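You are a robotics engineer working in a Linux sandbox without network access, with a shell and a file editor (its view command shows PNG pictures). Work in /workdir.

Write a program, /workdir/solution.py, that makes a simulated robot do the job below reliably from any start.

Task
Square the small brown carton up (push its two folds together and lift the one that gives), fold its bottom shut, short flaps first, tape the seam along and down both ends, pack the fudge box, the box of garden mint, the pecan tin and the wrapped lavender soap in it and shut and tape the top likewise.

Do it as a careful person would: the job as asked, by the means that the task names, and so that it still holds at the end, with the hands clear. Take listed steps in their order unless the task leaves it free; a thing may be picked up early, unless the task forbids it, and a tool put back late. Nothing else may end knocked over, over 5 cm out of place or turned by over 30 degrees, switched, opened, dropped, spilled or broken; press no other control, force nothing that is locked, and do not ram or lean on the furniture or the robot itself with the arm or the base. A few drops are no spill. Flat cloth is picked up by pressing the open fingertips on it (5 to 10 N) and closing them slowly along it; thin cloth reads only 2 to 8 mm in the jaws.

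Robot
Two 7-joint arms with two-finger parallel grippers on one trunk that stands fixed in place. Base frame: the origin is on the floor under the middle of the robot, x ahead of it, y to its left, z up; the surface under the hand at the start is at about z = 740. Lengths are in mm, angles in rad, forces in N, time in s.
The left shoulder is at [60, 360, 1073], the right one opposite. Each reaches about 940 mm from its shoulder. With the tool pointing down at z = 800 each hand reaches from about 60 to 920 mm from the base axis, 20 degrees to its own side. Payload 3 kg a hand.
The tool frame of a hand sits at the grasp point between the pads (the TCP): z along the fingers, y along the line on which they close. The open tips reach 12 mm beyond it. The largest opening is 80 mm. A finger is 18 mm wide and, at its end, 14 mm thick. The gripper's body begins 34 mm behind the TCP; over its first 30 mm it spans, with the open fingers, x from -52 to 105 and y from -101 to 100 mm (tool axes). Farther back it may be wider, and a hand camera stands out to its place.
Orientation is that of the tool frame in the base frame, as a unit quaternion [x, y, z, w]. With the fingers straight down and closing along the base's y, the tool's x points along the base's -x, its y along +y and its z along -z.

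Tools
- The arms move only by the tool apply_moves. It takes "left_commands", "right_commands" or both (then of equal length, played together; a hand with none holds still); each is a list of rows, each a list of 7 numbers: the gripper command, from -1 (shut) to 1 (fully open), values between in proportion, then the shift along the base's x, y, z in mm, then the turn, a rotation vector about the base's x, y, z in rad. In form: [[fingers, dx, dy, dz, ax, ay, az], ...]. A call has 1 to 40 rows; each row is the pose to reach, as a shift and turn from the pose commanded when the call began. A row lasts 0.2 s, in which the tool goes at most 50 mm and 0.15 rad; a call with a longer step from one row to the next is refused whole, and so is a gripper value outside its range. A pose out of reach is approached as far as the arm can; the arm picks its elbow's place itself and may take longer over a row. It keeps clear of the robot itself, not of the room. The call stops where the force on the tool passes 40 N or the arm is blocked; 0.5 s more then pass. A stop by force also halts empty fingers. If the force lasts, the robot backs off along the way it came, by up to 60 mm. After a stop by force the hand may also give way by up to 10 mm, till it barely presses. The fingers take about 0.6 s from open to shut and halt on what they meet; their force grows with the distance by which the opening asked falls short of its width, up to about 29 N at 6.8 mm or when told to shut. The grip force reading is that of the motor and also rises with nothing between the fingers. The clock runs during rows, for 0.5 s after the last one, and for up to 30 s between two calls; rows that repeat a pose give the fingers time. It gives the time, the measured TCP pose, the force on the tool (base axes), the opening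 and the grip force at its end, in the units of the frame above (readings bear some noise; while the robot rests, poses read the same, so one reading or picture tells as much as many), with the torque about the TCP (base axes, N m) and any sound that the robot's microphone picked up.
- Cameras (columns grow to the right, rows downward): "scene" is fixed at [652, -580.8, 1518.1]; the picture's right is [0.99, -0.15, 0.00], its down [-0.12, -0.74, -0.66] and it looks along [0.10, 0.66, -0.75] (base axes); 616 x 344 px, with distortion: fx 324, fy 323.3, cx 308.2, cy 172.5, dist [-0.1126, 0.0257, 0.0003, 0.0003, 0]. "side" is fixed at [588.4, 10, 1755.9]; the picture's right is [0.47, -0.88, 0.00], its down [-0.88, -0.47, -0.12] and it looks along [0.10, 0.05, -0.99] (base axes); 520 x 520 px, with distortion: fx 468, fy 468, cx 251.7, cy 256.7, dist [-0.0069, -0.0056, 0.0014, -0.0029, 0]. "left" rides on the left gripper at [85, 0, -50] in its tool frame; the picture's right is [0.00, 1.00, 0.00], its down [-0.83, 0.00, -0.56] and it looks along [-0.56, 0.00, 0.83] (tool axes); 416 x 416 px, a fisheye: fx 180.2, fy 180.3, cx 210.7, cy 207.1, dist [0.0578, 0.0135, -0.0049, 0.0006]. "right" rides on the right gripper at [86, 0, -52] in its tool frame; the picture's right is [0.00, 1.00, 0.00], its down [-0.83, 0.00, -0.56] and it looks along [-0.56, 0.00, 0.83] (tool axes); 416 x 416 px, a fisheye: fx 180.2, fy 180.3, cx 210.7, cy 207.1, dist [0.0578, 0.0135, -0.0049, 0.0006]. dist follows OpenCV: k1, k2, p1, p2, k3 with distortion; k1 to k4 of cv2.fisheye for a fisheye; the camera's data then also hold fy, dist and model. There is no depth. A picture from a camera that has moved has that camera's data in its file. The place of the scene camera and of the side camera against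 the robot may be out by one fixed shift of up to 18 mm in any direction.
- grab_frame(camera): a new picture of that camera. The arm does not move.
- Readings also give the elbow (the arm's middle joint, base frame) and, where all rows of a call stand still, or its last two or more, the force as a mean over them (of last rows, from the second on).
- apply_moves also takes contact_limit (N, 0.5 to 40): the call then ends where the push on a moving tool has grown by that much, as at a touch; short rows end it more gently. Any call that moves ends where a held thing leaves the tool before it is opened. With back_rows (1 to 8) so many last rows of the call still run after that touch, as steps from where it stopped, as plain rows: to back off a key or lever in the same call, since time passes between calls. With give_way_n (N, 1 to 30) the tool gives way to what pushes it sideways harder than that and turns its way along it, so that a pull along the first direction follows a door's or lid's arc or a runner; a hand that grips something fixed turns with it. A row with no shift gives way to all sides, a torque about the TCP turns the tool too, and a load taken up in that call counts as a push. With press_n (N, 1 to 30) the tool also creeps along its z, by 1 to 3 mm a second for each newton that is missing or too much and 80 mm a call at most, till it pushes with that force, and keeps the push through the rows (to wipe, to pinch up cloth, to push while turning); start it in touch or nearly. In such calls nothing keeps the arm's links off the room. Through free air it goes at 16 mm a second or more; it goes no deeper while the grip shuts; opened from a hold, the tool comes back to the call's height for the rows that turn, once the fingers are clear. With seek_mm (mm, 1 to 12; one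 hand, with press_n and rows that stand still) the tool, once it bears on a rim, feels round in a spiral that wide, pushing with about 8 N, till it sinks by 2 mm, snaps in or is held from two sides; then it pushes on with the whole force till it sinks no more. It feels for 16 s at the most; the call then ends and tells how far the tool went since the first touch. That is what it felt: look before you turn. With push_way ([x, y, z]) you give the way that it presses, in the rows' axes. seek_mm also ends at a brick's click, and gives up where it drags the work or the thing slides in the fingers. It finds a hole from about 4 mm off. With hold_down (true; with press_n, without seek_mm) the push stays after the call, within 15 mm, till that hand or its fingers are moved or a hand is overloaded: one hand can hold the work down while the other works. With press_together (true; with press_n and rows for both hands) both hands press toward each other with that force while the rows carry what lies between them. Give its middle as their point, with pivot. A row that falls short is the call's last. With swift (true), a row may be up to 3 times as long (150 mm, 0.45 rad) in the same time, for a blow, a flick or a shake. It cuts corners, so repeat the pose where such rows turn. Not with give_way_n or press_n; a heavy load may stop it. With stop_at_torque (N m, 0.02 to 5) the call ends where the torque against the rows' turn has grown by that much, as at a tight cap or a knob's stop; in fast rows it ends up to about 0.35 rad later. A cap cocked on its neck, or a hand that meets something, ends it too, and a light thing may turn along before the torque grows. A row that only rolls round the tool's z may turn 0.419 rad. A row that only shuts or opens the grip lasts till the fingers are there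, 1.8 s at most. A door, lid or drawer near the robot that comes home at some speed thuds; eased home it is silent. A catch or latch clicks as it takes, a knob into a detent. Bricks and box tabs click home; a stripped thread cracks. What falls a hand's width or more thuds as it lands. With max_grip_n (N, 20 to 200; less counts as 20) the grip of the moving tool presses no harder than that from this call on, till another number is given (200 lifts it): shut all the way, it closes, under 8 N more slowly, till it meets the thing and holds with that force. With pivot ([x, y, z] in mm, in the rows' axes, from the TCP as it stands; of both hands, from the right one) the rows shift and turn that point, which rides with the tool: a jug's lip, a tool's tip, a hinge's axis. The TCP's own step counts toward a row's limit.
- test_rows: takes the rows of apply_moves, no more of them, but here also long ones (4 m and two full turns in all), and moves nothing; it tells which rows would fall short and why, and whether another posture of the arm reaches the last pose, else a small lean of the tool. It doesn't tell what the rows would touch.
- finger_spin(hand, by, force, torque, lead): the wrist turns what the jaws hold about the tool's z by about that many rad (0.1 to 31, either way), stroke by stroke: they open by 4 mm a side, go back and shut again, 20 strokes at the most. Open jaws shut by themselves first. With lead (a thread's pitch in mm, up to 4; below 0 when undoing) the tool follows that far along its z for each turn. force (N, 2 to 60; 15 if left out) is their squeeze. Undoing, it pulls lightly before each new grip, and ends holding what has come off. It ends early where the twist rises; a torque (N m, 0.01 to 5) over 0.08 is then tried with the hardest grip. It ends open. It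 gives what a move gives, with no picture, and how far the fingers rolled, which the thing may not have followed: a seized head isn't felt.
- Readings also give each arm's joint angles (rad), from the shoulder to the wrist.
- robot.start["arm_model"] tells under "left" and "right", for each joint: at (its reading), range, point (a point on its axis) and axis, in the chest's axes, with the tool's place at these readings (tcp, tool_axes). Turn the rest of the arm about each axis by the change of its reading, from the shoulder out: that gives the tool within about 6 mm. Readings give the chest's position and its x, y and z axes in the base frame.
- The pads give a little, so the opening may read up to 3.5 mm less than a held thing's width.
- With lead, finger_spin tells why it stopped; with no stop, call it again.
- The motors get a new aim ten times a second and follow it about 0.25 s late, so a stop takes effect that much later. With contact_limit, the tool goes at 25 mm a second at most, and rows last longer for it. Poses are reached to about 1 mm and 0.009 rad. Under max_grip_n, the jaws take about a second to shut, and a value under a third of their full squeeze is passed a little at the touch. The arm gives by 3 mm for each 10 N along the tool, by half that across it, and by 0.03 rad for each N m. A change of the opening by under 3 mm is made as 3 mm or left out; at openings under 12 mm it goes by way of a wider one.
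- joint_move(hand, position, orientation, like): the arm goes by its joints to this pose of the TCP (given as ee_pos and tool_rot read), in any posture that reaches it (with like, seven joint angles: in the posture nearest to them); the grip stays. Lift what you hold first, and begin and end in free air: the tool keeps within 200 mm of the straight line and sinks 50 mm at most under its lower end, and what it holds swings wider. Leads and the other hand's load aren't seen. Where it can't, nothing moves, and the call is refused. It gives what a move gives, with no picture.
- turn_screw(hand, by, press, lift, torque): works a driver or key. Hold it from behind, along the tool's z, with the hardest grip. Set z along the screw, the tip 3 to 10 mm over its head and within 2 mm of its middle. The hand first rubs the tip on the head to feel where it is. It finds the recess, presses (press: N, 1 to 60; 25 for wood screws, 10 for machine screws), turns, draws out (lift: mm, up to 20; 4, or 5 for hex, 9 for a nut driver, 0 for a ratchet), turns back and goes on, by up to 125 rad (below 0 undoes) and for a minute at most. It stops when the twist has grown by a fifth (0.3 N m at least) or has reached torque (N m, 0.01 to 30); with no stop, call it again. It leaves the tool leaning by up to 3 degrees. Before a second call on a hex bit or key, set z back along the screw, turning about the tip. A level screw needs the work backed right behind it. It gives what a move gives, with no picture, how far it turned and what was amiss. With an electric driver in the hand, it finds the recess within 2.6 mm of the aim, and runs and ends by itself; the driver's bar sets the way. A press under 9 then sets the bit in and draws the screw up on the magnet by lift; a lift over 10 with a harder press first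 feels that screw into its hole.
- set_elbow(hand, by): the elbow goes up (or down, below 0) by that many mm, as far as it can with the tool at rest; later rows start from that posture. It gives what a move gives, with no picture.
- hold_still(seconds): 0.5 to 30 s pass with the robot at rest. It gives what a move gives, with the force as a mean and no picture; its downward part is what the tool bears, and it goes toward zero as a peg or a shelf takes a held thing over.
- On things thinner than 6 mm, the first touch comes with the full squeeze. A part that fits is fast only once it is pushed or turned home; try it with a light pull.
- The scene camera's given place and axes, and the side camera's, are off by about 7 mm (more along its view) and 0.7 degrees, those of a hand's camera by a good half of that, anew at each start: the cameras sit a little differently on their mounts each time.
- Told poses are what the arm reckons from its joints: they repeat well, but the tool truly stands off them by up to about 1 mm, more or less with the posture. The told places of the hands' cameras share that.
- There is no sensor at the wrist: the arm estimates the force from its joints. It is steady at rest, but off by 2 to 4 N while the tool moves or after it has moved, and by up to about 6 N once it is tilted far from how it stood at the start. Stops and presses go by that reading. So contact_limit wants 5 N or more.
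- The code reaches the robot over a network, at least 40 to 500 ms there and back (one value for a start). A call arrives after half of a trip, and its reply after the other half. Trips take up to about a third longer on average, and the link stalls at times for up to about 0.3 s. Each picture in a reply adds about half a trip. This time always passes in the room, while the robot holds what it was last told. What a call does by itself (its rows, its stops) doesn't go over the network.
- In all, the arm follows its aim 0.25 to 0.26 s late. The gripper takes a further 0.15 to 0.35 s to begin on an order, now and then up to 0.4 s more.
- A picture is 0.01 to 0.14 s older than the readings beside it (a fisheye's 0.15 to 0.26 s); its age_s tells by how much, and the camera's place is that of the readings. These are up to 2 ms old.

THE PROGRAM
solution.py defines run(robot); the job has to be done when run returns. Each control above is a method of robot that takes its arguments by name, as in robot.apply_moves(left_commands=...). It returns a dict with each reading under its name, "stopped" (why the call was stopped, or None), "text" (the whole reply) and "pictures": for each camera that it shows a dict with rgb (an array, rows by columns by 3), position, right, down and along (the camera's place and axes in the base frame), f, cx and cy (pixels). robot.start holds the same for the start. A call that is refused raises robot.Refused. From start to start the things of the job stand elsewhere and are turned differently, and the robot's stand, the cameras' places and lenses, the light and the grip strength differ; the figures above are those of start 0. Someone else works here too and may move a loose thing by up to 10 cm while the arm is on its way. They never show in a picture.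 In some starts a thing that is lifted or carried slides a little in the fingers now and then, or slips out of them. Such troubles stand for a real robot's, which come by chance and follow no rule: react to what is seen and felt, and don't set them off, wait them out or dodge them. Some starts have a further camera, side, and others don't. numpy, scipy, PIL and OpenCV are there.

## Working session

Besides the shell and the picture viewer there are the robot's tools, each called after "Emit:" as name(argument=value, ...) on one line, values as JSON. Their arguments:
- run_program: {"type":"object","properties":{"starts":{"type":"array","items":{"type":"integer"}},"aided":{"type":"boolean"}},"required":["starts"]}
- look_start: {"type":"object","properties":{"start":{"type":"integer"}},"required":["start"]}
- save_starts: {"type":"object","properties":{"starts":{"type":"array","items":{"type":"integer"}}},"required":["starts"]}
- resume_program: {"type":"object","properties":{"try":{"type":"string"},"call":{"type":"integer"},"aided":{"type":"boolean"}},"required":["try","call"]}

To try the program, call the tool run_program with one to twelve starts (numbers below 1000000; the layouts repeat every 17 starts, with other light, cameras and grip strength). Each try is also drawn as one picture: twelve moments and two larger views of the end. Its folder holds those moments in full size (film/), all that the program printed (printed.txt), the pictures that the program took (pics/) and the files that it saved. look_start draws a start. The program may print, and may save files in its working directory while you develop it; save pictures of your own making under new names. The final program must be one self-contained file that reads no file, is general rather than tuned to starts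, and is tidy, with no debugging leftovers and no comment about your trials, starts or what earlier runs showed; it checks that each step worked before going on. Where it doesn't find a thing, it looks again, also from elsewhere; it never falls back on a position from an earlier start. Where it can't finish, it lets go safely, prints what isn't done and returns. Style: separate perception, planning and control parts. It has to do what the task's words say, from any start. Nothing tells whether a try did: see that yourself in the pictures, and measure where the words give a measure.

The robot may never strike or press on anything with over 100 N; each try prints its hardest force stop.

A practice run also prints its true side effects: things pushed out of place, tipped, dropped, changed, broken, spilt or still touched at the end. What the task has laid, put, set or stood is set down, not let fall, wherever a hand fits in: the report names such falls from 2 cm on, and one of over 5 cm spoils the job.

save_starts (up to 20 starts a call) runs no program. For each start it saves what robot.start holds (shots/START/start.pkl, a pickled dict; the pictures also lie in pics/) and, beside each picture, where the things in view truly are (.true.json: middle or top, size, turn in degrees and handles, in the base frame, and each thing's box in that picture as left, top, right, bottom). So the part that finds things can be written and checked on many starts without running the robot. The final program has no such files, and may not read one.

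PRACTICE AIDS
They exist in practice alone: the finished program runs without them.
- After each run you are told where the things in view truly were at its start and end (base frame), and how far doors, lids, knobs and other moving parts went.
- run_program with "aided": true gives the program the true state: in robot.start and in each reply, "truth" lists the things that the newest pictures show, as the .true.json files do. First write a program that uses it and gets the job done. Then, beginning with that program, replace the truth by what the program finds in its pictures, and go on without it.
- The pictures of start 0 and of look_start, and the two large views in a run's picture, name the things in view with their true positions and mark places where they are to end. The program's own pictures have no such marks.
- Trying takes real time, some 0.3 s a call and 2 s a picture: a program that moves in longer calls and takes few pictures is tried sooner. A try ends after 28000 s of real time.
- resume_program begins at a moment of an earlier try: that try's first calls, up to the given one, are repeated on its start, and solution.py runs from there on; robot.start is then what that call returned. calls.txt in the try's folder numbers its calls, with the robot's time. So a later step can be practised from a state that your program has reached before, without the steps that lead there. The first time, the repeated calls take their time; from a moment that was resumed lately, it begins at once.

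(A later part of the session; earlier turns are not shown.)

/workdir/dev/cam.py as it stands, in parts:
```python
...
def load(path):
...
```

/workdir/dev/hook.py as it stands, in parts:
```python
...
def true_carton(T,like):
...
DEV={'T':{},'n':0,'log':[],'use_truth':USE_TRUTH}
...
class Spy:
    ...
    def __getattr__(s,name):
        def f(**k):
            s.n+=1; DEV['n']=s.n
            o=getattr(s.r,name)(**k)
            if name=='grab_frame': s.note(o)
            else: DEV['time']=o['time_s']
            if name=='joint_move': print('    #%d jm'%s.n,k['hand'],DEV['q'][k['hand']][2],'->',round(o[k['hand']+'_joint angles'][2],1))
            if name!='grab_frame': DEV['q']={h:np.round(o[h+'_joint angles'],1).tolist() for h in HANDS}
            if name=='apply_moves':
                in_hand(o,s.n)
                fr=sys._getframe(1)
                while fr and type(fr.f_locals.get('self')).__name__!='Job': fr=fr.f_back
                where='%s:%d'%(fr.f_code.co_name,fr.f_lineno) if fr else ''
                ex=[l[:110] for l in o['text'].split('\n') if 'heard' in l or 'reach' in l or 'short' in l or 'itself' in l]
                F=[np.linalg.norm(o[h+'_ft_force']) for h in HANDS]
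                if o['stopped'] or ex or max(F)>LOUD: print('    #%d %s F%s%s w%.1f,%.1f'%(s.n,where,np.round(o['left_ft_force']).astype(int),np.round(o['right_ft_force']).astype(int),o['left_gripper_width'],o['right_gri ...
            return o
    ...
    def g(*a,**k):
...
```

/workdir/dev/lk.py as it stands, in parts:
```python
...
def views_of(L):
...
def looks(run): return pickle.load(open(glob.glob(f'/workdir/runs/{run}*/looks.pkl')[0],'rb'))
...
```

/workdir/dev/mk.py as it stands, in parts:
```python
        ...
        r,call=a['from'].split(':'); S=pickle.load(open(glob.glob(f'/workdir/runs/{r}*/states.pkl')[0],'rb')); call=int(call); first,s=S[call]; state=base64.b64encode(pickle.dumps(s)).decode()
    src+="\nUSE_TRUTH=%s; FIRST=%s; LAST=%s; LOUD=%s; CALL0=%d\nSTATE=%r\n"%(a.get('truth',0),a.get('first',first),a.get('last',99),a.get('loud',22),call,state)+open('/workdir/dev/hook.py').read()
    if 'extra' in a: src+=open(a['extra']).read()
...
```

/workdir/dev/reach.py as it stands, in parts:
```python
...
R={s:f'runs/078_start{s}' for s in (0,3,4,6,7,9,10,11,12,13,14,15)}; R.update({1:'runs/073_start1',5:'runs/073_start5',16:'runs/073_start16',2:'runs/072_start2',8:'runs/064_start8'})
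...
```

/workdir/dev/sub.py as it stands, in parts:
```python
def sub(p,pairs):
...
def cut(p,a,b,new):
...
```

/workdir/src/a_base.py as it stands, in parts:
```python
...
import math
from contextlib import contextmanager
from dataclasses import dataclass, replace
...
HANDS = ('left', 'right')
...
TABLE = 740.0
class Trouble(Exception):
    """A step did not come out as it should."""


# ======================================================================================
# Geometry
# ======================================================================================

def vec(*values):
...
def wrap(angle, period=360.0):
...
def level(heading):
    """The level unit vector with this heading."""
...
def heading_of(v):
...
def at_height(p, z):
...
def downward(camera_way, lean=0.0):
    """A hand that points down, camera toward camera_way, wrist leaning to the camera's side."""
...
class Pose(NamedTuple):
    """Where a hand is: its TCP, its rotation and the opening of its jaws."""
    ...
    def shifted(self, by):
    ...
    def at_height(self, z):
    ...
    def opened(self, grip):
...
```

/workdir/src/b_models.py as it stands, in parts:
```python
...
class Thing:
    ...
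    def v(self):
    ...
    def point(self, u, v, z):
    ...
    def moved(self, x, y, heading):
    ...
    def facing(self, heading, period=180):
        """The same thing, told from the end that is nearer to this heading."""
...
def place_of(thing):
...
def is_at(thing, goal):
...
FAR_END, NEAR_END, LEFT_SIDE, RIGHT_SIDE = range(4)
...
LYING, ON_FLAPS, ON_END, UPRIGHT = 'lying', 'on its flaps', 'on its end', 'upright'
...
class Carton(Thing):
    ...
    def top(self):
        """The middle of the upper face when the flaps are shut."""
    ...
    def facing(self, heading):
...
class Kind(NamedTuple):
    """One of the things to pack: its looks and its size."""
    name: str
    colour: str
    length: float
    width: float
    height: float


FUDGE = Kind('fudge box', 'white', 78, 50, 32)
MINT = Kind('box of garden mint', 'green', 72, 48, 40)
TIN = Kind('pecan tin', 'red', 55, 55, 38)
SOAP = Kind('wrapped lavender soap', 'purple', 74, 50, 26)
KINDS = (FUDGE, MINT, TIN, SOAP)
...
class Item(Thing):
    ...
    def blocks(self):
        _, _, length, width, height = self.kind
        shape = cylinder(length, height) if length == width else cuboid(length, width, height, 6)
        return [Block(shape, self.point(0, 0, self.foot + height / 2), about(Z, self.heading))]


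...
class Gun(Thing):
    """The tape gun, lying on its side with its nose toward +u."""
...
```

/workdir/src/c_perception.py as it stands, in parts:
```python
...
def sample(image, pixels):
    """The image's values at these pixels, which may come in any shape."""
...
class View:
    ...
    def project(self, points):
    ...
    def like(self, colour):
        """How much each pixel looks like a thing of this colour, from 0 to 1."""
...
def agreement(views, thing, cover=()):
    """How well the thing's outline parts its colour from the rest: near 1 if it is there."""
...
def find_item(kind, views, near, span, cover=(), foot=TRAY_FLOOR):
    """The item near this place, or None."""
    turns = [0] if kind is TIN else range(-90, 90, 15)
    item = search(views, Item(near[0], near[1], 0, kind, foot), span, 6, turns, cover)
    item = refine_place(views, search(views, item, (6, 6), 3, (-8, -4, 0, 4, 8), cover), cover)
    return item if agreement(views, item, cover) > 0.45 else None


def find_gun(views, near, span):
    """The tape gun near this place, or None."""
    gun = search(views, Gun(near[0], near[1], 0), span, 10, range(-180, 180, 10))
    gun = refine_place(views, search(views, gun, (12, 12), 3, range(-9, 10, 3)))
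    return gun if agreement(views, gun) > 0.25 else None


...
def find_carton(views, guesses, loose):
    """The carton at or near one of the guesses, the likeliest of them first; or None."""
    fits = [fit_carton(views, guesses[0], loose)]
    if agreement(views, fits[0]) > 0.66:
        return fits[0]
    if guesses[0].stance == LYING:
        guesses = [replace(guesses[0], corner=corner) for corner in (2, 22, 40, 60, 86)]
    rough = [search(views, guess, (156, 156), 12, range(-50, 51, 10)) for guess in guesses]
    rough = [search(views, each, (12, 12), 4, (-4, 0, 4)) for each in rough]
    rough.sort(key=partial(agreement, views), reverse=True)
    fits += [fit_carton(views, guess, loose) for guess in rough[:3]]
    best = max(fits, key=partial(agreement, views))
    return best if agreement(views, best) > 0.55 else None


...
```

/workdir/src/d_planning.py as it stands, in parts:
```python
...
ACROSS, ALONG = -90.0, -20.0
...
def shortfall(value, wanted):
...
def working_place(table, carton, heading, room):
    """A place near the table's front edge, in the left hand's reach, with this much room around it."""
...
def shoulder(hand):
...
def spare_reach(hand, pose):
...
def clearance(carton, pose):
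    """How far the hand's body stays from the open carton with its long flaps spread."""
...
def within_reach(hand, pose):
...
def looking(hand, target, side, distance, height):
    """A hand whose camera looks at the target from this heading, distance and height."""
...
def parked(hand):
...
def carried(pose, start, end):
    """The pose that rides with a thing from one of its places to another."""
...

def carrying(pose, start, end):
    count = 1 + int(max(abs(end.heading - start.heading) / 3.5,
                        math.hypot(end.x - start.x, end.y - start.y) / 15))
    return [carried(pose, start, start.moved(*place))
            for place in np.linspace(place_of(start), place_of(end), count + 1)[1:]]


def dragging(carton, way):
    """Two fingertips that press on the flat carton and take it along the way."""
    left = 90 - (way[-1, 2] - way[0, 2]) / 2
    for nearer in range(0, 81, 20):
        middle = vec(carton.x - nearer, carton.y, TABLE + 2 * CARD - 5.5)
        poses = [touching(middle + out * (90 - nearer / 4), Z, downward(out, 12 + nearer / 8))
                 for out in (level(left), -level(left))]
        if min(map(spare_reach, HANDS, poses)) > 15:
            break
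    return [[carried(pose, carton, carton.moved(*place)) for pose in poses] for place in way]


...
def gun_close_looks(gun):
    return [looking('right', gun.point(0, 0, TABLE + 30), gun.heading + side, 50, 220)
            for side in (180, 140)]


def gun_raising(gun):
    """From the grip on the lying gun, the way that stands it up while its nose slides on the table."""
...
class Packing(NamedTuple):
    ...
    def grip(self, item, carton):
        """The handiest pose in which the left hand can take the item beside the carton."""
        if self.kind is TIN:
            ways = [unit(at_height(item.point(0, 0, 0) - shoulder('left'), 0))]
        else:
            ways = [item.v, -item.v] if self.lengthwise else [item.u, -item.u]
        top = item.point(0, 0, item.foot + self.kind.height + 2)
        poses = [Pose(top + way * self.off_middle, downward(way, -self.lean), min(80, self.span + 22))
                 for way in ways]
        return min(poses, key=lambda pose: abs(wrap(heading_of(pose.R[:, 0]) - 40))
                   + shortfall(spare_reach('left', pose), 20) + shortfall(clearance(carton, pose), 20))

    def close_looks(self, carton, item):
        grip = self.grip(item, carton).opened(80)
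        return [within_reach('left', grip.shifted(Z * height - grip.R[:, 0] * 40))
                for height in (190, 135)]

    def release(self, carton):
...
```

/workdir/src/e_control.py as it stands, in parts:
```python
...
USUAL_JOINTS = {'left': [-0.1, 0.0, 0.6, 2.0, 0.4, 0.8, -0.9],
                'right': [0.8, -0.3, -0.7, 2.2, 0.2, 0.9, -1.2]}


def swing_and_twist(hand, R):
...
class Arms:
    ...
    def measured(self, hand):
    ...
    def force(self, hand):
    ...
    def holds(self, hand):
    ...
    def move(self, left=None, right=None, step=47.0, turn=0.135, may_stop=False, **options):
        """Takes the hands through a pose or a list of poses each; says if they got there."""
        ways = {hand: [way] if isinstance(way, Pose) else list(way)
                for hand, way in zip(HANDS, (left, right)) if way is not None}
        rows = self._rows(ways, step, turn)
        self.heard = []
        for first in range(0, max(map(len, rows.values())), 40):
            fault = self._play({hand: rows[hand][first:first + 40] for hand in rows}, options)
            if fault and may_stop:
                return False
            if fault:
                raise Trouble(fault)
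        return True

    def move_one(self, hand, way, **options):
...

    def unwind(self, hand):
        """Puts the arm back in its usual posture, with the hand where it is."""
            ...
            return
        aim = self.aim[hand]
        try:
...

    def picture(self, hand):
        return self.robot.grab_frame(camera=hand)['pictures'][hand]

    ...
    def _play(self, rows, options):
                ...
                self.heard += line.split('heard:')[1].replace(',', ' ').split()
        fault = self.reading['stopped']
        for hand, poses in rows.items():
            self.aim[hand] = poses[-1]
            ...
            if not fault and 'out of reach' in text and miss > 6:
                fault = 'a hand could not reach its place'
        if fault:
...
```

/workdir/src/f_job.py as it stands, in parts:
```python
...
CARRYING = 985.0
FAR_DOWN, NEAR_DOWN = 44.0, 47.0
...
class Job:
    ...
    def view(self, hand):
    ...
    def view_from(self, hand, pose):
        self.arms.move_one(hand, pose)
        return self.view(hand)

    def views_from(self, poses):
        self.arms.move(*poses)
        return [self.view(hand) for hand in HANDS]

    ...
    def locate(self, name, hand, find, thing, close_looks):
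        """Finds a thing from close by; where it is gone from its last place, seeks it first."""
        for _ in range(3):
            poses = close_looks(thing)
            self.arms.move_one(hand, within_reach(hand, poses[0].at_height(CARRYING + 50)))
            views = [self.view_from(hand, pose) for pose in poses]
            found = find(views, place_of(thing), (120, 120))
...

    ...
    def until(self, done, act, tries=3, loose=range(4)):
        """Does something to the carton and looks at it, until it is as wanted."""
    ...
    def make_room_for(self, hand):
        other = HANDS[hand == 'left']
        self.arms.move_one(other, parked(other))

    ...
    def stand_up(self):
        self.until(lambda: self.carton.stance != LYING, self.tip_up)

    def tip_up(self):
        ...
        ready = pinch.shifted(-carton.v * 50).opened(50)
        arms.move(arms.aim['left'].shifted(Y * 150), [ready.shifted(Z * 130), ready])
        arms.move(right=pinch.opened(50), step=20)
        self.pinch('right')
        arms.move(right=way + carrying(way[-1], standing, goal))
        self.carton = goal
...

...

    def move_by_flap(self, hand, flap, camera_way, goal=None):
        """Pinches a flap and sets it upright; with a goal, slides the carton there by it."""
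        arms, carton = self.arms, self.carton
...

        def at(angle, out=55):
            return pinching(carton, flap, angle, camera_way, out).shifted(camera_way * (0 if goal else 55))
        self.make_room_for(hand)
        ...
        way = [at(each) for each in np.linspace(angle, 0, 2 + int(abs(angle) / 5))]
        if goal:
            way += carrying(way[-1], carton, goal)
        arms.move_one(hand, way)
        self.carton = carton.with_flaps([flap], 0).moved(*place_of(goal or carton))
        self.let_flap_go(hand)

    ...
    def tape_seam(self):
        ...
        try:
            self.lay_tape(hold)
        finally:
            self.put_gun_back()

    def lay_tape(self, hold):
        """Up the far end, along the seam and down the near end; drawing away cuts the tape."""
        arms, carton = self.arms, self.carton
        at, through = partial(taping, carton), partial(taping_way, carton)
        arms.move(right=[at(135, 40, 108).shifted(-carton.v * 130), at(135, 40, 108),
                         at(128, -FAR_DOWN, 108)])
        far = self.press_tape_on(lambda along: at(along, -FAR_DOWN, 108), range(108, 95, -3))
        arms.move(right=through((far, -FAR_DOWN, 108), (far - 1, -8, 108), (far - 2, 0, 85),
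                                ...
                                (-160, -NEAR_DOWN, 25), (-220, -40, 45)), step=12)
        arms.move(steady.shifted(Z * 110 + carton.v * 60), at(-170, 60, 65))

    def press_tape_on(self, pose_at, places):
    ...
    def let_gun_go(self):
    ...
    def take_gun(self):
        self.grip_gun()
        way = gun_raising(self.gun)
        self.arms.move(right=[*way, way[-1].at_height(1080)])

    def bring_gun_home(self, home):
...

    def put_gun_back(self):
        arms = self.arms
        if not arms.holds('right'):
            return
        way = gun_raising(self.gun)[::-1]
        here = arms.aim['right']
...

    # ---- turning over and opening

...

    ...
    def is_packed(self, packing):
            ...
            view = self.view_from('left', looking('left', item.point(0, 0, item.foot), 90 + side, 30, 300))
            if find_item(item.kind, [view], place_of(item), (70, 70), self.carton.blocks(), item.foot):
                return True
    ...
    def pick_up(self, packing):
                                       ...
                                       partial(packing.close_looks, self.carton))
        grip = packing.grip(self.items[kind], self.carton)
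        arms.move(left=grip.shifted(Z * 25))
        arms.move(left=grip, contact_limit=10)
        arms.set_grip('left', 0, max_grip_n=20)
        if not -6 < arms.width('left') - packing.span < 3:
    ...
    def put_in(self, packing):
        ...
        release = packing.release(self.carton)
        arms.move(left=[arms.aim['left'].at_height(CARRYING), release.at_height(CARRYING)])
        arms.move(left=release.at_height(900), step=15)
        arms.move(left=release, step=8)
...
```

```bash
cd /workdir/dev; cat > t.py <<'EOF'
from sub import *
sub('src/a_base.py',[('''come out as it should."""
''','''come out as it should."""


class OutOfReach(Trouble):
    """An arm could not follow its way."""
''')])
sub('src/e_control.py',[("""                'right': [0.8, -0.3, -0.7, 2.2, 0.2, 0.9, -1.2]}
""","""                'right': [0.8, -0.3, -0.7, 2.2, 0.2, 0.9, -1.2]}
HAND_FORWARD_JOINTS = [0.6, 0.45, 0.0, 2.45, -2.3, 1.4, 1.4]
"""),("""                raise Trouble(fault)
""","""                raise fault
"""),("""        fault = self.reading['stopped']
""","""        fault = self.reading['stopped'] and Trouble(self.reading['stopped'])
"""),("fault = 'a hand could not reach its place'","fault = OutOfReach('a hand could not reach its place')")])
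cut('src/e_control.py','    def unwind','    def picture','''    def swing(self, hand, pose, joints=None):
        """Takes a hand through free air by its joints, into the usual posture or the one given."""
        try:
            self.reading = self.robot.joint_move(
                hand=hand, position=pose.p.tolist(), like=joints or USUAL_JOINTS[hand],
                orientation=Rotation.from_matrix(pose.R).as_quat().tolist())
        except self.robot.Refused as refusal:
            raise OutOfReach(str(refusal)) from None
        fault = self.reading['stopped']
        self.aim[hand] = (self.measured(hand) if fault else pose).opened(self.aim[hand].grip)
        if fault:
            raise Trouble(fault)

    def travel(self, left=None, right=None):
        """Takes the hands through free air: straight, or by their joints where these run out."""
        try:
            self.move(left, right)
        except OutOfReach:
            for hand, pose in zip(HANDS, (left, right)):
                if pose:
                    self.swing(hand, pose)

    def unwind(self, hand):
        """Puts the arm back in its usual posture, with the hand where it is."""
        if abs(self.reading[hand + '_joint angles'][2] - USUAL_JOINTS[hand][2]) > 0.45:
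            with suppress(OutOfReach):
                self.swing(hand, self.aim[hand])

''')
sub('src/a_base.py',[('import contextmanager','import contextmanager, suppress')])
sub('src/b_models.py',[('''its looks and its size."""
    name: str
    colour: str
''','''its looks, how well a picture has to agree with it, its size."""
    name: str
    colour: str
    agreement: float
'''),("'white', 78","'white', 0.62, 78"),("'green', 72","'green', 0.45, 72"),("'red', 55","'red', 0.45, 55"),("'purple', 74","'purple', 0.45, 74"),
("_, _, length, width, height = self.kind","*_, length, width, height = self.kind")])
sub('src/c_perception.py',[("agreement(views, item, cover) > 0.45 else","agreement(views, item, cover) > kind.agreement * (0.6 if cover else 1) else"),
('''    """The item near this place, or None."""''','''    """The item near this place, or None. In the shade of a cover it need not show as well."""'''),
('''    return gun if agreement(views, gun) > 0.25 else None''','''    handle = np.array([gun.point(u, -15.5, TABLE + 44) for u in range(-140, -40, 10)])
    blue = max(sample(view.like('blue'), view.project(handle)).mean() for view in views)
    return gun if agreement(views, gun) > 0.25 and blue > 0.4 else None'''),
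('''(2, 22, 40, 60, 86)]
''','''(2, 22, 40, 60, 86)]
    elif guesses[0].corner < 80:
        guesses = [*guesses, replace(guesses[0], corner=86)]
''')])
sub('src/d_planning.py',[('''    return [looking('right', gun.point(0, 0, TABLE + 30), gun.heading + side, 50, 220)
''','''    return [looking('right', gun.point(0, 0, TABLE + 30), gun.facing(60).heading + side, 50, 220)
''')])
cut('src/d_planning.py','''        if self.kind is TIN:
            ways''','    def close_looks','''        outward = heading_of(item.point(0, 0, 0) - shoulder('left'))
        if self.kind is TIN:
            ways = [level(outward + 15)]
        else:
            ways = [item.v, -item.v] if self.lengthwise else [item.u, -item.u]

        def pose(way, extra_lean):
            p = item.point(0, 0, item.foot + self.kind.height + 2) + way * self.off_middle
            return Pose(p, downward(way, -self.lean - extra_lean), min(80, self.span + 22))

        def cost(choice):
            way, extra_lean = choice
            return (abs(wrap(heading_of(way) - outward - 80)) + 20 * extra_lean
                    + shortfall(spare_reach('left', pose(*choice)), 25)
                    + shortfall(clearance(carton, pose(*choice)), 20))
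        return pose(*min(((way, extra_lean) for way in ways for extra_lean in (0, 5, 10)), key=cost))

''')
sub('src/f_job.py',[("""        self.arms.move_one(hand, pose)
        return self.view(hand)""","""        self.arms.travel(**{hand: pose})
        return self.view(hand)"""),("""        self.arms.move(*poses)
        return [self.view""","""        self.arms.travel(*poses)
        return [self.view"""),("""            self.arms.move_one(hand, within_reach(hand, poses[0].at_height(CARRYING + 50)))
""","""            self.arms.travel(**{hand: within_reach(hand, poses[0].at_height(CARRYING + 50))})
"""),("self.arms.move_one(other, parked(other))","self.arms.travel(**{other: parked(other)})"),
("""        arms.move(arms.aim['left'].shifted(Y * 150), [ready.shifted(Z * 130), ready])
""","""        self.make_room_for('right')
        arms.swing('right', ready.shifted(Z * 160), HAND_FORWARD_JOINTS)
        arms.move(right=ready)
"""),("arms.move(right=way + carrying(way[-1], standing, goal))","arms.move(right=way + carrying(way[-1], standing, *squaring_slide(standing, goal)))"),
("""        arms.move(left=grip.shifted(Z * 25))
        arms.move(left=grip, contact_limit=10)
""","""        for aside in (0, 3.5, -3.5):
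            grip = aimed.shifted(aimed.R[:, 1] * aside)
            arms.move(left=grip.shifted(Z * 25))
            if arms.move(left=grip, contact_limit=8, may_stop=True):
                break
        else:
            raise Trouble(f'the fingers do not get past the {kind.name}')
"""),("        grip = packing.grip(self.items[kind], self.carton)","        aimed = packing.grip(self.items[kind], self.carton)"),
("""        arms.move(left=[arms.aim['left'].at_height(CARRYING), release.at_height(CARRYING)])
""","""        arms.move(left=within_reach('left', arms.aim['left'].at_height(CARRYING)))
        arms.travel(left=release.at_height(CARRYING))
"""),("place_of(item), (70, 70), self.carton","place_of(item), (24, 24), self.carton"),
("""        arms.move(right=[at(135, 40, 108).shifted(-carton.v * 130), at(135, 40, 108),
                         at(128, -FAR_DOWN, 108)])
""","""        ready = at(142, -FAR_DOWN, 108)
        arms.move(right=[ready.shifted(-carton.v * 130), ready, at(128, -FAR_DOWN, 108)])
"""),("""        arms.move(steady.shifted(Z * 110 + carton.v * 60), at(-170, 60, 65))
""","""        arms.move(steady.shifted(Z * 110 + carton.v * 60), at(-170, -40, 50).shifted(-carton.v * 150))
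"""),("""        way = gun_raising(self.gun)
        self.arms.move(right=[*way, way[-1].at_height(1080)])
""","""        self.arms.move(right=gun_raising(self.gun))
"""),("""        try:
            self.lay_tape(hold)
        finally:
            self.put_gun_back()
""","""        try:
            self.lay_tape(hold)
        except Trouble:
            if arms.holds('right'):
                high = [arms.aim['right'], gun_raising(self.gun)[-1]]
                arms.move(right=[pose.at_height(self.carton.top[2] + 220) for pose in high],
                          step=20, may_stop=True)
                self.put_gun_back()
            raise
        self.put_gun_back()
"""),("""        for _ in range(3):
            if is_at(self.find_gun(), home):""","""        self.make_room_for('right')
        for _ in range(3):
            if is_at(self.find_gun(), home):""")])
cut('src/f_job.py','    def put_gun_back','    # ---- turning over','''    def put_gun_back(self):
        self.arms.move(right=gun_raising(self.gun)[::-1])
        self.let_gun_go()

''')
cut('src/d_planning.py','def carrying','def dragging','''def carrying(pose, start, *stations):
    """The way of a hand that takes a thing from its place through others."""
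    way = []
    for a, b in zip((start, *stations), stations):
        count = 1 + int(max(abs(b.heading - a.heading) / 3.5, math.hypot(b.x - a.x, b.y - a.y) / 15))
        way += [carried(pose, start, start.moved(*place))
                for place in np.linspace(place_of(a), place_of(b), count + 1)[1:]]
    return way


def squaring_slide(carton, goal):
    """Stations that end with a pull to the left, in which the table's drag squares the open tube."""
    return [goal.moved(goal.x, min(carton.y, goal.y - 80), goal.heading), goal]


''')
sub('src/f_job.py',[("""        self.until(lambda: self.carton.stance != LYING, self.tip_up)
""","""        def pull_square():
            goal = working_place(self.table, self.carton, ACROSS, 150)
            self.move_by_flap('right', LEFT_SIDE, self.carton.u, *squaring_slide(self.carton, goal))
        self.until(lambda: self.carton.stance != LYING, self.tip_up)
        self.until(lambda: self.carton.corner > 74, pull_square)
"""),("def move_by_flap(self, hand, flap, camera_way, goal=None):","def move_by_flap(self, hand, flap, camera_way, *stations):"),
("sets it upright; with a goal, slides the carton there by it.","sets it upright, and slides the carton by it through the stations."),
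("(0 if goal else 55)","(0 if stations else 55)"),("""        if goal:
            way += carrying(way[-1], carton, goal)
        arms.move_one(hand, way)
""","""        arms.move_one(hand, way + carrying(way[-1], carton, *stations))
"""),("place_of(goal or carton)","place_of((carton, *stations)[-1])")])
sub('dev/hook.py',[("""            if name=='joint_move': print('    #%d jm'%s.n,k['hand'],DEV['q'][k['hand']][2],'->',round(o[k['hand']+'_joint angles'][2],1))
""","""            if name=='joint_move' and sys._getframe(2).f_code.co_name!='unwind': print('    #%d jm'%s.n,sys._getframe(2).f_code.co_name,k['hand'],DEV.get('q',{}).get(k['hand']),'->',np.round(o[k['hand']+'_joint angles'],1),o['stopped'] or '')
""")])
EOF
python t.py; cd ..; python dev/reach.py 1 5 8 12 14 16| grep -o '^[0-9]* e\|get.*'; cat > dev/e23.py <<'EOF'
from lk import *
o=[]
for r in sorted(glob.glob('/workdir/runs/07[89]_*')):
    for l in pickle.load(open(r+'/looks.pkl','rb')):
        if l.get('what')=='find_gun' and 'blue tape gun' in l['T'] and (l['n']<13 or len(o)%3==0):
            t=l['T']['blue tape gun']; g=Gun(*t['centre'][:2],t['yaw']); vs=views_of(l)
            h=np.array([g.point(u,-15.5,TABLE+44) for u in range(-140,-40,10)]); o.append(round(100*max(sample(v.like('blue'),v.project(h)).mean() for v in vs)))
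print(sorted(o))
EOF
(cd dev; python e23.py)
```

```text
1 e
get [102, 81, 107, 18] clear [172, 142, 23, 55] short 80/227
5 e
get [133, 235, 265, 280] clear [213, 116, 257, 217] short 127/238
8 e
get [175, 180, 184, 216] clear [67, 43, 109, 148] short 127/238
12 e
get [116, 89, 186, 29] clear [189, 118, 35, 22] short 62/197
14 e
get [268, 270, 220, 211] clear [27, 137, 37, 185] short 147/211
16 e
get [176, 179, 171, 201] clear [57, 53, 101, 155] short 127/238
[68, 73, 83, 92, 93, 100, 100, 100, 100, 100, 100, 100, 100, 100, 100, 100, 100, 100, 100, 100, 100, 100, 100, 100, 100, 100, 100, 100]
```

```bash
cd /workdir; cat > dev/x.py <<'EOF'

_lay=Job.lay_tape
def lay_tape(self,hold):
    mv=self.arms.move; c0=self.carton; last=[None]
    def move(*a,**k):
        o=mv(*a,**k); T={t['name']:t for t in self.arms.reading.get('truth') or []}; c=true_carton(T,c0)
        if c:
            d=vec((c.centre-c0.centre)@c0.u,(c.centre-c0.centre)@c0.v,c.heading-c0.heading)
            if last[0] is None or np.abs(d-last[0]).max()>1.2: print('    YAW line',sys._getframe(1).f_lineno-_lay.__code__.co_firstlineno,d,self.arms.force('left').round(),self.arms.force('right').round()); last[0]=d
        return o
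    self.arms.move=move
    try: _lay(self,hold)
    finally: self.arms.move=mv
Job.lay_tape=lay_tape
EOF
python dev/mk.py extra=dev/x.py
```

```text
(no output)
```

Emit:
run_program(starts=[1,5,8,10,12,14,16], aided=true)

```text
start 1: the program ran to its end; ended at 923 s after 412 calls; force stops 0; side effects: none; picture: runs/082_start1/film.png
truly, at the start (base frame, mm): small brown carton middle [771.0, -168.0, 742.0], turned -99.0 degrees; fudge box middle [731.0, 179.0, 760.0], turned -87.0 degrees; small brown carton inside top [727.0, -161.0, 818.0], turned -99.0 degrees; box of garden mint middle [831.0, 184.0, 764.0], turned -87.0 degrees; pecan tin middle [736.0, 82.0, 763.0], turned -87.0 degrees; wrapped lavender soap middle [831.0, 87.0, 757.0], turned -87.0 degrees; small brown carton back bottom flap middle [660.0, -302.0, 751.0], turned to 0.0 degrees (shut 90.0, open 0.0); small brown carton front bottom flap middle [683.0, -154.0, 742.0], turned to 0.0 degrees (shut 90.0, open 0.0); small brown carton left bottom flap middle [692.0, -125.0, 748.0], turned to 0.0 degrees (shut 90.0, open 0.0); wooden gift tray middle [783.0, 137.0, 745.0], turned -87.0 degrees; small brown carton back wall middle [748.0, -316.0, 751.0], turned to 178.0 degrees (shut 90.0, open 0.0); small brown carton left wall middle [776.0, -138.0, 748.0], turned to 2.0 degrees (shut 90.0, open 0.0); lid middle [750.0, 510.0, 1010.0], turned 90.0 degrees; water bottle middle [750.0, 510.0, 906.0], turned 90.0 degrees; small brown carton back top flap middle [835.0, -330.0, 751.0], turned to 0.0 degrees (shut 90.0, open 0.0); small brown carton front top flap middle [859.0, -182.0, 742.0], turned to 0.0 degrees (shut 90.0, open 0.0)
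truly, at the end (base frame, mm): small brown carton middle [682.0, -245.0, 792.0], turned 166.0 degrees; fudge box middle [689.0, -202.0, 767.0], turned -104.0 degrees; small brown carton inside top [700.0, -170.0, 748.0], turned 166.0 degrees; box of garden mint middle [704.0, -133.0, 767.0], turned -14.0 degrees; pecan tin middle [705.0, -130.0, 806.0], turned -5.0 degrees; wrapped lavender soap middle [690.0, -194.0, 795.0], turned -14.0 degrees; small brown carton front top flap middle [691.0, -207.0, 843.0], turned to 90.3 degrees (shut 90.0, open 0.0); small brown carton back top flap middle [704.0, -131.0, 843.0], turned to 90.3 degrees (shut 90.0, open 0.0); small brown carton right top flap middle [631.0, -152.0, 839.0], turned to 90.9 degrees (shut 90.0, open 0.0); small brown carton left top flap middle [764.0, -187.0, 839.0], turned to 90.2 degrees (shut 90.0, open 0.0); small brown carton back wall middle [713.0, -94.0, 792.0], turned to 92.2 degrees (shut 90.0, open 0.0); small brown carton right wall middle [594.0, -144.0, 792.0], turned to 87.8 degrees (shut 90.0, open 0.0); small brown carton left wall middle [801.0, -194.0, 792.0], turned to 87.8 degrees (shut 90.0, open 0.0); small brown carton front bottom flap middle [691.0, -207.0, 742.0], turned to 90.0 degrees (shut 90.0, open 0.0); small brown carton back bottom flap middle [704.0, -131.0, 742.0], turned to 90.0 degrees (shut 90.0, open 0.0); small brown carton left bottom flap middle [764.0, -187.0, 745.0], turned to 89.7 degrees (shut 90.0, open 0.0)
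truly, parts that move: small brown carton back bottom flap turns from 90 (shut) to 0 (open) degrees: 0 at the start, -3.2 to 90.4 on the way, 90 at the end; small brown carton front bottom flap turns from 90 (shut) to 0 (open) degrees: 0 at the start, -3.3 to 90.2 on the way, 90 at the end; small brown carton left bottom flap turns from 90 (shut) to 0 (open) degrees: 0 at the start, 0 to 150.1 on the way, 89.7 at the end; small brown carton back wall turns from 90 (shut) to 0 (open) degrees: 178 at the start, 45 to 178 on the way, 92.2 at the end; small brown carton left wall turns from 90 (shut) to 0 (open) degrees: 2 at the start, 2 to 135 on the way, 87.8 at the end; small brown carton back top flap turns from 90 (shut) to 0 (open) degrees: 0 at the start, -119.4 to 90.3 on the way, 90.3 at the end; small brown carton front top flap turns from 90 (shut) to 0 (open) degrees: 0 at the start, -121.4 to 90.3 on the way, 90.3 at the end; small brown carton left top flap turns from 90 (shut) to 0 (open) degrees: 0 at the start, -0.1 to 148.7 on the way, 90.2 at the end
....................................................................................................................................................................................................................................................................................................................................................................................................................................................................................................................................................................................................................................................................................................................................................................................................................................................................................................................................................................................................................................................................................................................................................................................................................................................................................................................................................................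...............................................................................................................................................................................................................................................................................................................................................................................................................................................................................................................................................................................................................................................................................................................................................................................................................................................................................................................................................................................................................................................................................................................................................................................................................................

start 5: the program ran to its end; ended at 829 s after 376 calls; force stops 0; side effects: none; picture: runs/082_start5/film.png
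truly, at the start (base frame, mm): small brown carton middle [612.0, -3.0, 742.0], turned -59.0 degrees; fudge box middle [712.0, 317.0, 760.0], turned 138.0 degrees; small brown carton inside top [573.0, -26.0, 818.0], turned -59.0 degrees; box of garden mint middle [644.0, 243.0, 764.0], turned 138.0 degrees; pecan tin middle [640.0, 382.0, 763.0], turned 138.0 degrees; wrapped lavender soap middle [576.0, 312.0, 757.0], turned 138.0 degrees; lid middle [650.0, 660.0, 1010.0], turned 90.0 degrees; small brown carton back bottom flap middle [612.0, -177.0, 751.0], turned to 0.0 degrees (shut 90.0, open 0.0); small brown carton front bottom flap middle [535.0, -48.0, 742.0], turned to 0.0 degrees (shut 90.0, open 0.0); small brown carton left bottom flap middle [523.0, -20.0, 748.0], turned to 0.0 degrees (shut 90.0, open 0.0); small brown carton right bottom flap middle [631.0, -201.0, 744.0], turned to -0.0 degrees (shut 90.0, open 0.0); small brown carton back wall middle [688.0, -131.0, 751.0], turned to 178.0 degrees (shut 90.0, open 0.0); small brown carton left wall middle [596.0, 23.0, 748.0], turned to 2.0 degrees (shut 90.0, open 0.0); wooden gift tray middle [645.0, 310.0, 745.0], turned 138.0 degrees; water bottle middle [650.0, 660.0, 906.0], turned 90.0 degrees; small brown carton back top flap middle [765.0, -86.0, 751.0], turned to 0.0 degrees (shut 90.0, open 0.0)
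truly, at the end (base frame, mm): small brown carton middle [603.0, -154.0, 792.0], turned 161.0 degrees; fudge box middle [616.0, -111.0, 759.0], turned 71.0 degrees; small brown carton inside top [628.0, -82.0, 748.0], turned 161.0 degrees; box of garden mint middle [640.0, -44.0, 767.0], turned 161.0 degrees; pecan tin middle [639.0, -44.0, 806.0], turned -170.0 degrees; wrapped lavender soap middle [616.0, -110.0, 788.0], turned 160.0 degrees; small brown carton front top flap middle [615.0, -118.0, 843.0], turned to 90.3 degrees (shut 90.0, open 0.0); small brown carton back top flap middle [635.0, -43.0, 843.0], turned to 90.3 degrees (shut 90.0, open 0.0); small brown carton right top flap middle [561.0, -56.0, 839.0], turned to 90.0 degrees (shut 90.0, open 0.0); small brown carton left top flap middle [690.0, -105.0, 839.0], turned to 90.2 degrees (shut 90.0, open 0.0); small brown carton back wall middle [648.0, -7.0, 792.0], turned to 92.5 degrees (shut 90.0, open 0.0); small brown carton right wall middle [525.0, -45.0, 792.0], turned to 87.5 degrees (shut 90.0, open 0.0); small brown carton left wall middle [726.0, -116.0, 792.0], turned to 87.5 degrees (shut 90.0, open 0.0); small brown carton front bottom flap middle [615.0, -118.0, 742.0], turned to 90.0 degrees (shut 90.0, open 0.0); small brown carton back bottom flap middle [635.0, -43.0, 742.0], turned to 90.0 degrees (shut 90.0, open 0.0); small brown carton left bottom flap middle [690.0, -105.0, 745.0], turned to 89.7 degrees (shut 90.0, open 0.0)
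truly, parts that move: small brown carton back bottom flap turns from 90 (shut) to 0 (open) degrees: 0 at the start, -5.5 to 90.3 on the way, 90 at the end; small brown carton front bottom flap turns from 90 (shut) to 0 (open) degrees: 0 at the start, -5.8 to 90.3 on the way, 90 at the end; small brown carton left bottom flap turns from 90 (shut) to 0 (open) degrees: 0 at the start, 0 to 149.8 on the way, 89.7 at the end; small brown carton right bottom flap turns from 90 (shut) to 0 (open) degrees: -0 at the start, -0 to 150.2 on the way, 89.7 at the end; small brown carton back wall turns from 90 (shut) to 0 (open) degrees: 178 at the start, 45 to 178 on the way, 92.5 at the end; small brown carton left wall turns from 90 (shut) to 0 (open) degrees: 2 at the start, 2 to 135 on the way, 87.5 at the end; small brown carton back top flap turns from 90 (shut) to 0 (open) degrees: 0 at the start, -122.4 to 90.3 on the way, 90.3 at the end; small brown carton left top flap turns from 90 (shut) to 0 (open) degrees: 0 at the start, -0.2 to 149.2 on the way, 90.2 at the end
...................................................................................................................................................................................................................................................................................................................................................................................................................................................................................................................................................................................................................................................................................................................................................................................................................................................................................................................................................................................................................................................................................................................................................................................................................................................................................................................................................................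................................................................................................................................................................................................................................................................................................................................................................................................................................................................................................................................................................................................................................................................................................................................................................................................................................................................................................................................................................................................................................................................................................................................................................................................................................

start 8: the program ran to its end; ended at 312 s after 131 calls; force stops 0; side effects: none; picture: runs/082_start8/film.png
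truly, at the start (base frame, mm): small brown carton middle [624.0, -102.0, 742.0], turned -88.0 degrees; fudge box middle [643.0, 136.0, 760.0], turned 53.0 degrees; small brown carton inside top [579.0, -103.0, 818.0], turned -88.0 degrees; box of garden mint middle [564.0, 197.0, 764.0], turned 53.0 degrees; pecan tin middle [702.0, 213.0, 763.0], turned 53.0 degrees; wrapped lavender soap middle [626.0, 271.0, 757.0], turned 53.0 degrees; small brown carton front bottom flap middle [535.0, -104.0, 742.0], turned to 0.0 degrees (shut 90.0, open 0.0); small brown carton left bottom flap middle [538.0, -74.0, 748.0], turned to 0.0 degrees (shut 90.0, open 0.0); small brown carton back bottom flap middle [539.0, -254.0, 751.0], turned to 0.0 degrees (shut 90.0, open 0.0); wooden gift tray middle [631.0, 202.0, 745.0], turned 53.0 degrees; small brown carton left wall middle [623.0, -71.0, 748.0], turned to 2.0 degrees (shut 90.0, open 0.0); small brown carton back wall middle [628.0, -251.0, 751.0], turned to 178.0 degrees (shut 90.0, open 0.0); small brown carton right bottom flap middle [543.0, -284.0, 744.0], turned to -0.0 degrees (shut 90.0, open 0.0); small brown carton right wall middle [628.0, -282.0, 744.0], turned to 2.0 degrees (shut 90.0, open 0.0); small brown carton left top flap middle [708.0, -69.0, 748.0], turned to 0.0 degrees (shut 90.0, open 0.0); small brown carton front top flap middle [712.0, -99.0, 742.0], turned to 0.0 degrees (shut 90.0, open 0.0)
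truly, at the end (base frame, mm): small brown carton middle [591.0, -205.0, 866.0], turned -20.0 degrees; fudge box middle [643.0, 136.0, 760.0], turned 53.0 degrees; small brown carton inside top [617.0, -133.0, 911.0], turned -20.0 degrees; box of garden mint middle [564.0, 197.0, 764.0], turned 53.0 degrees; pecan tin middle [702.0, 213.0, 763.0], turned 53.0 degrees; wrapped lavender soap middle [626.0, 271.0, 757.0], turned 53.0 degrees; small brown carton front bottom flap middle [604.0, -169.0, 917.0], turned to 90.3 degrees (shut 90.0, open 0.0); small brown carton left bottom flap middle [555.0, -112.0, 913.0], turned to 90.6 degrees (shut 90.0, open 0.0); small brown carton back bottom flap middle [636.0, -99.0, 917.0], turned to 90.3 degrees (shut 90.0, open 0.0); small brown carton right bottom flap middle [685.0, -155.0, 913.0], turned to 90.5 degrees (shut 90.0, open 0.0); lid middle [650.0, 560.0, 1010.0], turned 90.0 degrees; small brown carton left wall middle [519.0, -98.0, 866.0], turned to 87.4 degrees (shut 90.0, open 0.0); small brown carton right wall middle [721.0, -170.0, 866.0], turned to 87.4 degrees (shut 90.0, open 0.0); small brown carton back wall middle [649.0, -63.0, 866.0], turned to 92.6 degrees (shut 90.0, open 0.0); wooden gift tray middle [631.0, 202.0, 745.0], turned 53.0 degrees; water bottle middle [650.0, 560.0, 906.0], turned 90.0 degrees
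truly, parts that move: small brown carton front bottom flap turns from 90 (shut) to 0 (open) degrees: 0 at the start, -1.5 to 90.3 on the way, 90.3 at the end; small brown carton left bottom flap turns from 90 (shut) to 0 (open) degrees: 0 at the start, 0 to 149.8 on the way, 90.6 at the end; small brown carton back bottom flap turns from 90 (shut) to 0 (open) degrees: 0 at the start, -1.5 to 90.3 on the way, 90.3 at the end; small brown carton left wall turns from 90 (shut) to 0 (open) degrees: 2 at the start, 2 to 135 on the way, 87.4 at the end; small brown carton back wall turns from 90 (shut) to 0 (open) degrees: 178 at the start, 45 to 178 on the way, 92.6 at the end; small brown carton right bottom flap turns from 90 (shut) to 0 (open) degrees: -0 at the start, -0 to 149.5 on the way, 90.5 at the end; small brown carton right wall turns from 90 (shut) to 0 (open) degrees: 2 at the start, 2 to 135 on the way, 87.4 at the end; small brown carton left top flap turns from 90 (shut) to 0 (open) degrees: 0 at the start, 0 to 0 on the way, 0 at the end
..................................................................................................................................................................................................................................................................................................................................................................................................................................................................................................................................................................................................................................................................................................................................................................................................................................................................................................................................................................................................................................................................................................................................................................................................................................................................................................................................................................................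.................................................................................................................................................................................................................................................................................................................................................................................................................................................................................................................................................................................................................................................................................................................................................................................................................................................................................................................................................................................................................................................................................................................................................................................................................

start 10: the program ran to its end; ended at 867 s after 374 calls; force stops 0; side effects: none; picture: runs/082_start10/film.png
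truly, at the start (base frame, mm): small brown carton middle [616.0, -111.0, 742.0], turned -98.0 degrees; fudge box middle [689.0, 176.0, 760.0], turned 115.0 degrees; small brown carton inside top [572.0, -105.0, 818.0], turned -98.0 degrees; box of garden mint middle [599.0, 133.0, 764.0], turned 115.0 degrees; pecan tin middle [648.0, 263.0, 763.0], turned 115.0 degrees; wrapped lavender soap middle [562.0, 223.0, 757.0], turned 115.0 degrees; small brown carton back wall middle [596.0, -259.0, 751.0], turned to 178.0 degrees (shut 90.0, open 0.0); small brown carton back top flap middle [684.0, -271.0, 751.0], turned to 0.0 degrees (shut 90.0, open 0.0); small brown carton front top flap middle [704.0, -123.0, 742.0], turned to 0.0 degrees (shut 90.0, open 0.0); small brown carton left wall middle [620.0, -81.0, 748.0], turned to 2.0 degrees (shut 90.0, open 0.0); small brown carton back bottom flap middle [508.0, -247.0, 751.0], turned to 0.0 degrees (shut 90.0, open 0.0); small brown carton left top flap middle [705.0, -92.0, 748.0], turned to 0.0 degrees (shut 90.0, open 0.0); wooden gift tray middle [625.0, 195.0, 745.0], turned 115.0 degrees; small brown carton front bottom flap middle [528.0, -99.0, 742.0], turned to 0.0 degrees (shut 90.0, open 0.0); small brown carton left bottom flap middle [536.0, -70.0, 748.0], turned to 0.0 degrees (shut 90.0, open 0.0); blue tape gun middle [684.0, -480.0, 769.0], turned -1.0 degrees
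truly, at the end (base frame, mm): small brown carton middle [603.0, -202.0, 792.0], turned 161.0 degrees; fudge box middle [615.0, -156.0, 759.0], turned 70.0 degrees; small brown carton inside top [628.0, -130.0, 748.0], turned 161.0 degrees; box of garden mint middle [639.0, -84.0, 767.0], turned -19.0 degrees; pecan tin middle [637.0, -88.0, 806.0], turned -179.0 degrees; wrapped lavender soap middle [615.0, -156.0, 788.0], turned 161.0 degrees; lid middle [650.0, 560.0, 1010.0], turned 90.0 degrees; small brown carton front top flap middle [615.0, -166.0, 843.0], turned to 90.2 degrees (shut 90.0, open 0.0); small brown carton right top flap middle [560.0, -105.0, 839.0], turned to 90.0 degrees (shut 90.0, open 0.0); small brown carton back top flap middle [634.0, -91.0, 843.0], turned to 90.3 degrees (shut 90.0, open 0.0); small brown carton left top flap middle [689.0, -152.0, 839.0], turned to 90.0 degrees (shut 90.0, open 0.0); blue tape gun middle [579.0, -337.0, 789.0], turned 169.0 degrees; wooden gift tray middle [625.0, 195.0, 745.0], turned 115.0 degrees; water bottle middle [650.0, 560.0, 906.0], turned 90.0 degrees; small brown carton right wall middle [523.0, -94.0, 792.0], turned to 87.5 degrees (shut 90.0, open 0.0)
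truly, parts that move: small brown carton back wall turns from 90 (shut) to 0 (open) degrees: 178 at the start, 45 to 178 on the way, 92.5 at the end; small brown carton back top flap turns from 90 (shut) to 0 (open) degrees: 0 at the start, -121.4 to 90.3 on the way, 90.3 at the end; small brown carton front top flap turns from 90 (shut) to 0 (open) degrees: 0 at the start, -122.8 to 90.3 on the way, 90.2 at the end; small brown carton left wall turns from 90 (shut) to 0 (open) degrees: 2 at the start, 2 to 135 on the way, 87.5 at the end; small brown carton back bottom flap turns from 90 (shut) to 0 (open) degrees: 0 at the start, -7.4 to 90.4 on the way, 90 at the end; small brown carton left top flap turns from 90 (shut) to 0 (open) degrees: 0 at the start, -0.2 to 149 on the way, 90 at the end; small brown carton front bottom flap turns from 90 (shut) to 0 (open) degrees: 0 at the start, -7.6 to 90.3 on the way, 90 at the end; small brown carton left bottom flap turns from 90 (shut) to 0 (open) degrees: 0 at the start, 0 to 149.8 on the way, 89.7 at the end
........................................................................................................................................................................................................................................................................................................................................................................................................................................................................................................................................................................................................................................................................................................................................................................................................................................................................................................................................................................................................................................................................................................................................................................................................................................................................................................................................................................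...........................................................................................................................................................................................................................................................................................................................................................................................................................................................................................................................................................................................................................................................................................................................................................................................................................................................................................................................................................................................................................................................................................................................................................................................................................

start 12: the program ran to its end; ended at 806 s after 340 calls; force stops 0; side effects: none; picture: runs/082_start12/film.png
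truly, at the start (base frame, mm): small brown carton middle [733.0, -117.0, 742.0], turned -74.0 degrees; fudge box middle [725.0, 216.0, 760.0], turned -117.0 degrees; small brown carton inside top [690.0, -130.0, 818.0], turned -74.0 degrees; box of garden mint middle [814.0, 170.0, 764.0], turned -117.0 degrees; pecan tin middle [681.0, 130.0, 763.0], turned -117.0 degrees; wrapped lavender soap middle [765.0, 86.0, 757.0], turned -117.0 degrees; small brown carton left bottom flap middle [643.0, -112.0, 748.0], turned to 0.0 degrees (shut 90.0, open 0.0); small brown carton front bottom flap middle [647.0, -142.0, 742.0], turned to 0.0 degrees (shut 90.0, open 0.0); small brown carton back bottom flap middle [688.0, -286.0, 751.0], turned to 0.0 degrees (shut 90.0, open 0.0); wooden gift tray middle [749.0, 153.0, 745.0], turned -117.0 degrees; small brown carton right bottom flap middle [700.0, -314.0, 744.0], turned to -0.0 degrees (shut 90.0, open 0.0); small brown carton left wall middle [725.0, -88.0, 748.0], turned to 2.0 degrees (shut 90.0, open 0.0); small brown carton back wall middle [774.0, -262.0, 751.0], turned to 178.0 degrees (shut 90.0, open 0.0); fish oil capsule middle [520.0, 513.0, 810.0], turned 2.0 degrees; small brown carton right wall middle [782.0, -291.0, 744.0], turned to 2.0 degrees (shut 90.0, open 0.0); pill dish middle [520.0, 530.0, 810.0], turned 0.0 degrees
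truly, at the end (base frame, mm): small brown carton middle [703.0, -228.0, 792.0], turned 170.0 degrees; fudge box middle [707.0, -185.0, 759.0], turned -100.0 degrees; small brown carton inside top [717.0, -153.0, 748.0], turned 170.0 degrees; box of garden mint middle [720.0, -113.0, 767.0], turned -10.0 degrees; pecan tin middle [720.0, -112.0, 806.0], turned -33.0 degrees; wrapped lavender soap middle [705.0, -183.0, 788.0], turned -11.0 degrees; small brown carton front top flap middle [710.0, -191.0, 843.0], turned to 90.2 degrees (shut 90.0, open 0.0); small brown carton back top flap middle [718.0, -114.0, 843.0], turned to 90.3 degrees (shut 90.0, open 0.0); small brown carton right top flap middle [647.0, -138.0, 839.0], turned to 90.5 degrees (shut 90.0, open 0.0); small brown carton left top flap middle [781.0, -166.0, 839.0], turned to 90.1 degrees (shut 90.0, open 0.0); small brown carton back wall middle [725.0, -76.0, 792.0], turned to 92.5 degrees (shut 90.0, open 0.0); small brown carton right wall middle [609.0, -133.0, 792.0], turned to 87.5 degrees (shut 90.0, open 0.0); small brown carton left wall middle [819.0, -171.0, 792.0], turned to 87.5 degrees (shut 90.0, open 0.0); small brown carton front bottom flap middle [710.0, -191.0, 742.0], turned to 90.0 degrees (shut 90.0, open 0.0); small brown carton back bottom flap middle [718.0, -114.0, 742.0], turned to 90.0 degrees (shut 90.0, open 0.0); small brown carton left bottom flap middle [781.0, -166.0, 745.0], turned to 89.7 degrees (shut 90.0, open 0.0)
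truly, parts that move: small brown carton left bottom flap turns from 90 (shut) to 0 (open) degrees: 0 at the start, 0 to 148.5 on the way, 89.7 at the end; small brown carton front bottom flap turns from 90 (shut) to 0 (open) degrees: 0 at the start, -1.8 to 90.2 on the way, 90 at the end; small brown carton back bottom flap turns from 90 (shut) to 0 (open) degrees: 0 at the start, -1.4 to 90.3 on the way, 90 at the end; small brown carton right bottom flap turns from 90 (shut) to 0 (open) degrees: -0 at the start, -0.1 to 150.1 on the way, 89.7 at the end; small brown carton left wall turns from 90 (shut) to 0 (open) degrees: 2 at the start, 2 to 135 on the way, 87.5 at the end; small brown carton back wall turns from 90 (shut) to 0 (open) degrees: 178 at the start, 45 to 178 on the way, 92.5 at the end; small brown carton right wall turns from 90 (shut) to 0 (open) degrees: 2 at the start, 2 to 135 on the way, 87.5 at the end; small brown carton left top flap turns from 90 (shut) to 0 (open) degrees: 0 at the start, 0 to 149 on the way, 90.1 at the end
...............................................................................................................................................................................................................................................................................................................................................................................................................................................................................................................................................................................................................................................................................................................................................................................................................................................................................................................................................................................................................................................................................................................................................................................................................................................................................................................................................................................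....................................................................................................................................................................................................................................................................................................................................................................................................................................................................................................................................................................................................................................................................................................................................................................................................................................................................................................................................................................................................................................................................................................................................................................................................................

start 14: the program ran to its end; ended at 639 s after 278 calls; force stops 1, the hardest at 56 N; side effects: none; picture: runs/082_start14/film.png
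truly, at the start (base frame, mm): small brown carton middle [649.0, -68.0, 742.0], turned -99.0 degrees; fudge box middle [535.0, 125.0, 760.0], turned 6.0 degrees; small brown carton inside top [604.0, -61.0, 818.0], turned -99.0 degrees; box of garden mint middle [524.0, 225.0, 764.0], turned 6.0 degrees; pecan tin middle [632.0, 136.0, 763.0], turned 6.0 degrees; wrapped lavender soap middle [621.0, 230.0, 757.0], turned 6.0 degrees; lid middle [650.0, 560.0, 1010.0], turned 90.0 degrees; small brown carton back wall middle [626.0, -216.0, 751.0], turned to 178.0 degrees (shut 90.0, open 0.0); water bottle middle [650.0, 560.0, 906.0], turned 90.0 degrees; small brown carton back bottom flap middle [538.0, -203.0, 751.0], turned to 0.0 degrees (shut 90.0, open 0.0); small brown carton back top flap middle [713.0, -230.0, 751.0], turned to 0.0 degrees (shut 90.0, open 0.0); wooden gift tray middle [575.0, 180.0, 745.0], turned 6.0 degrees; small brown carton front bottom flap middle [561.0, -55.0, 742.0], turned to 0.0 degrees (shut 90.0, open 0.0); small brown carton left wall middle [653.0, -39.0, 748.0], turned to 2.0 degrees (shut 90.0, open 0.0); small brown carton front top flap middle [736.0, -82.0, 742.0], turned to 0.0 degrees (shut 90.0, open 0.0); small brown carton left bottom flap middle [569.0, -25.0, 748.0], turned to 0.0 degrees (shut 90.0, open 0.0)
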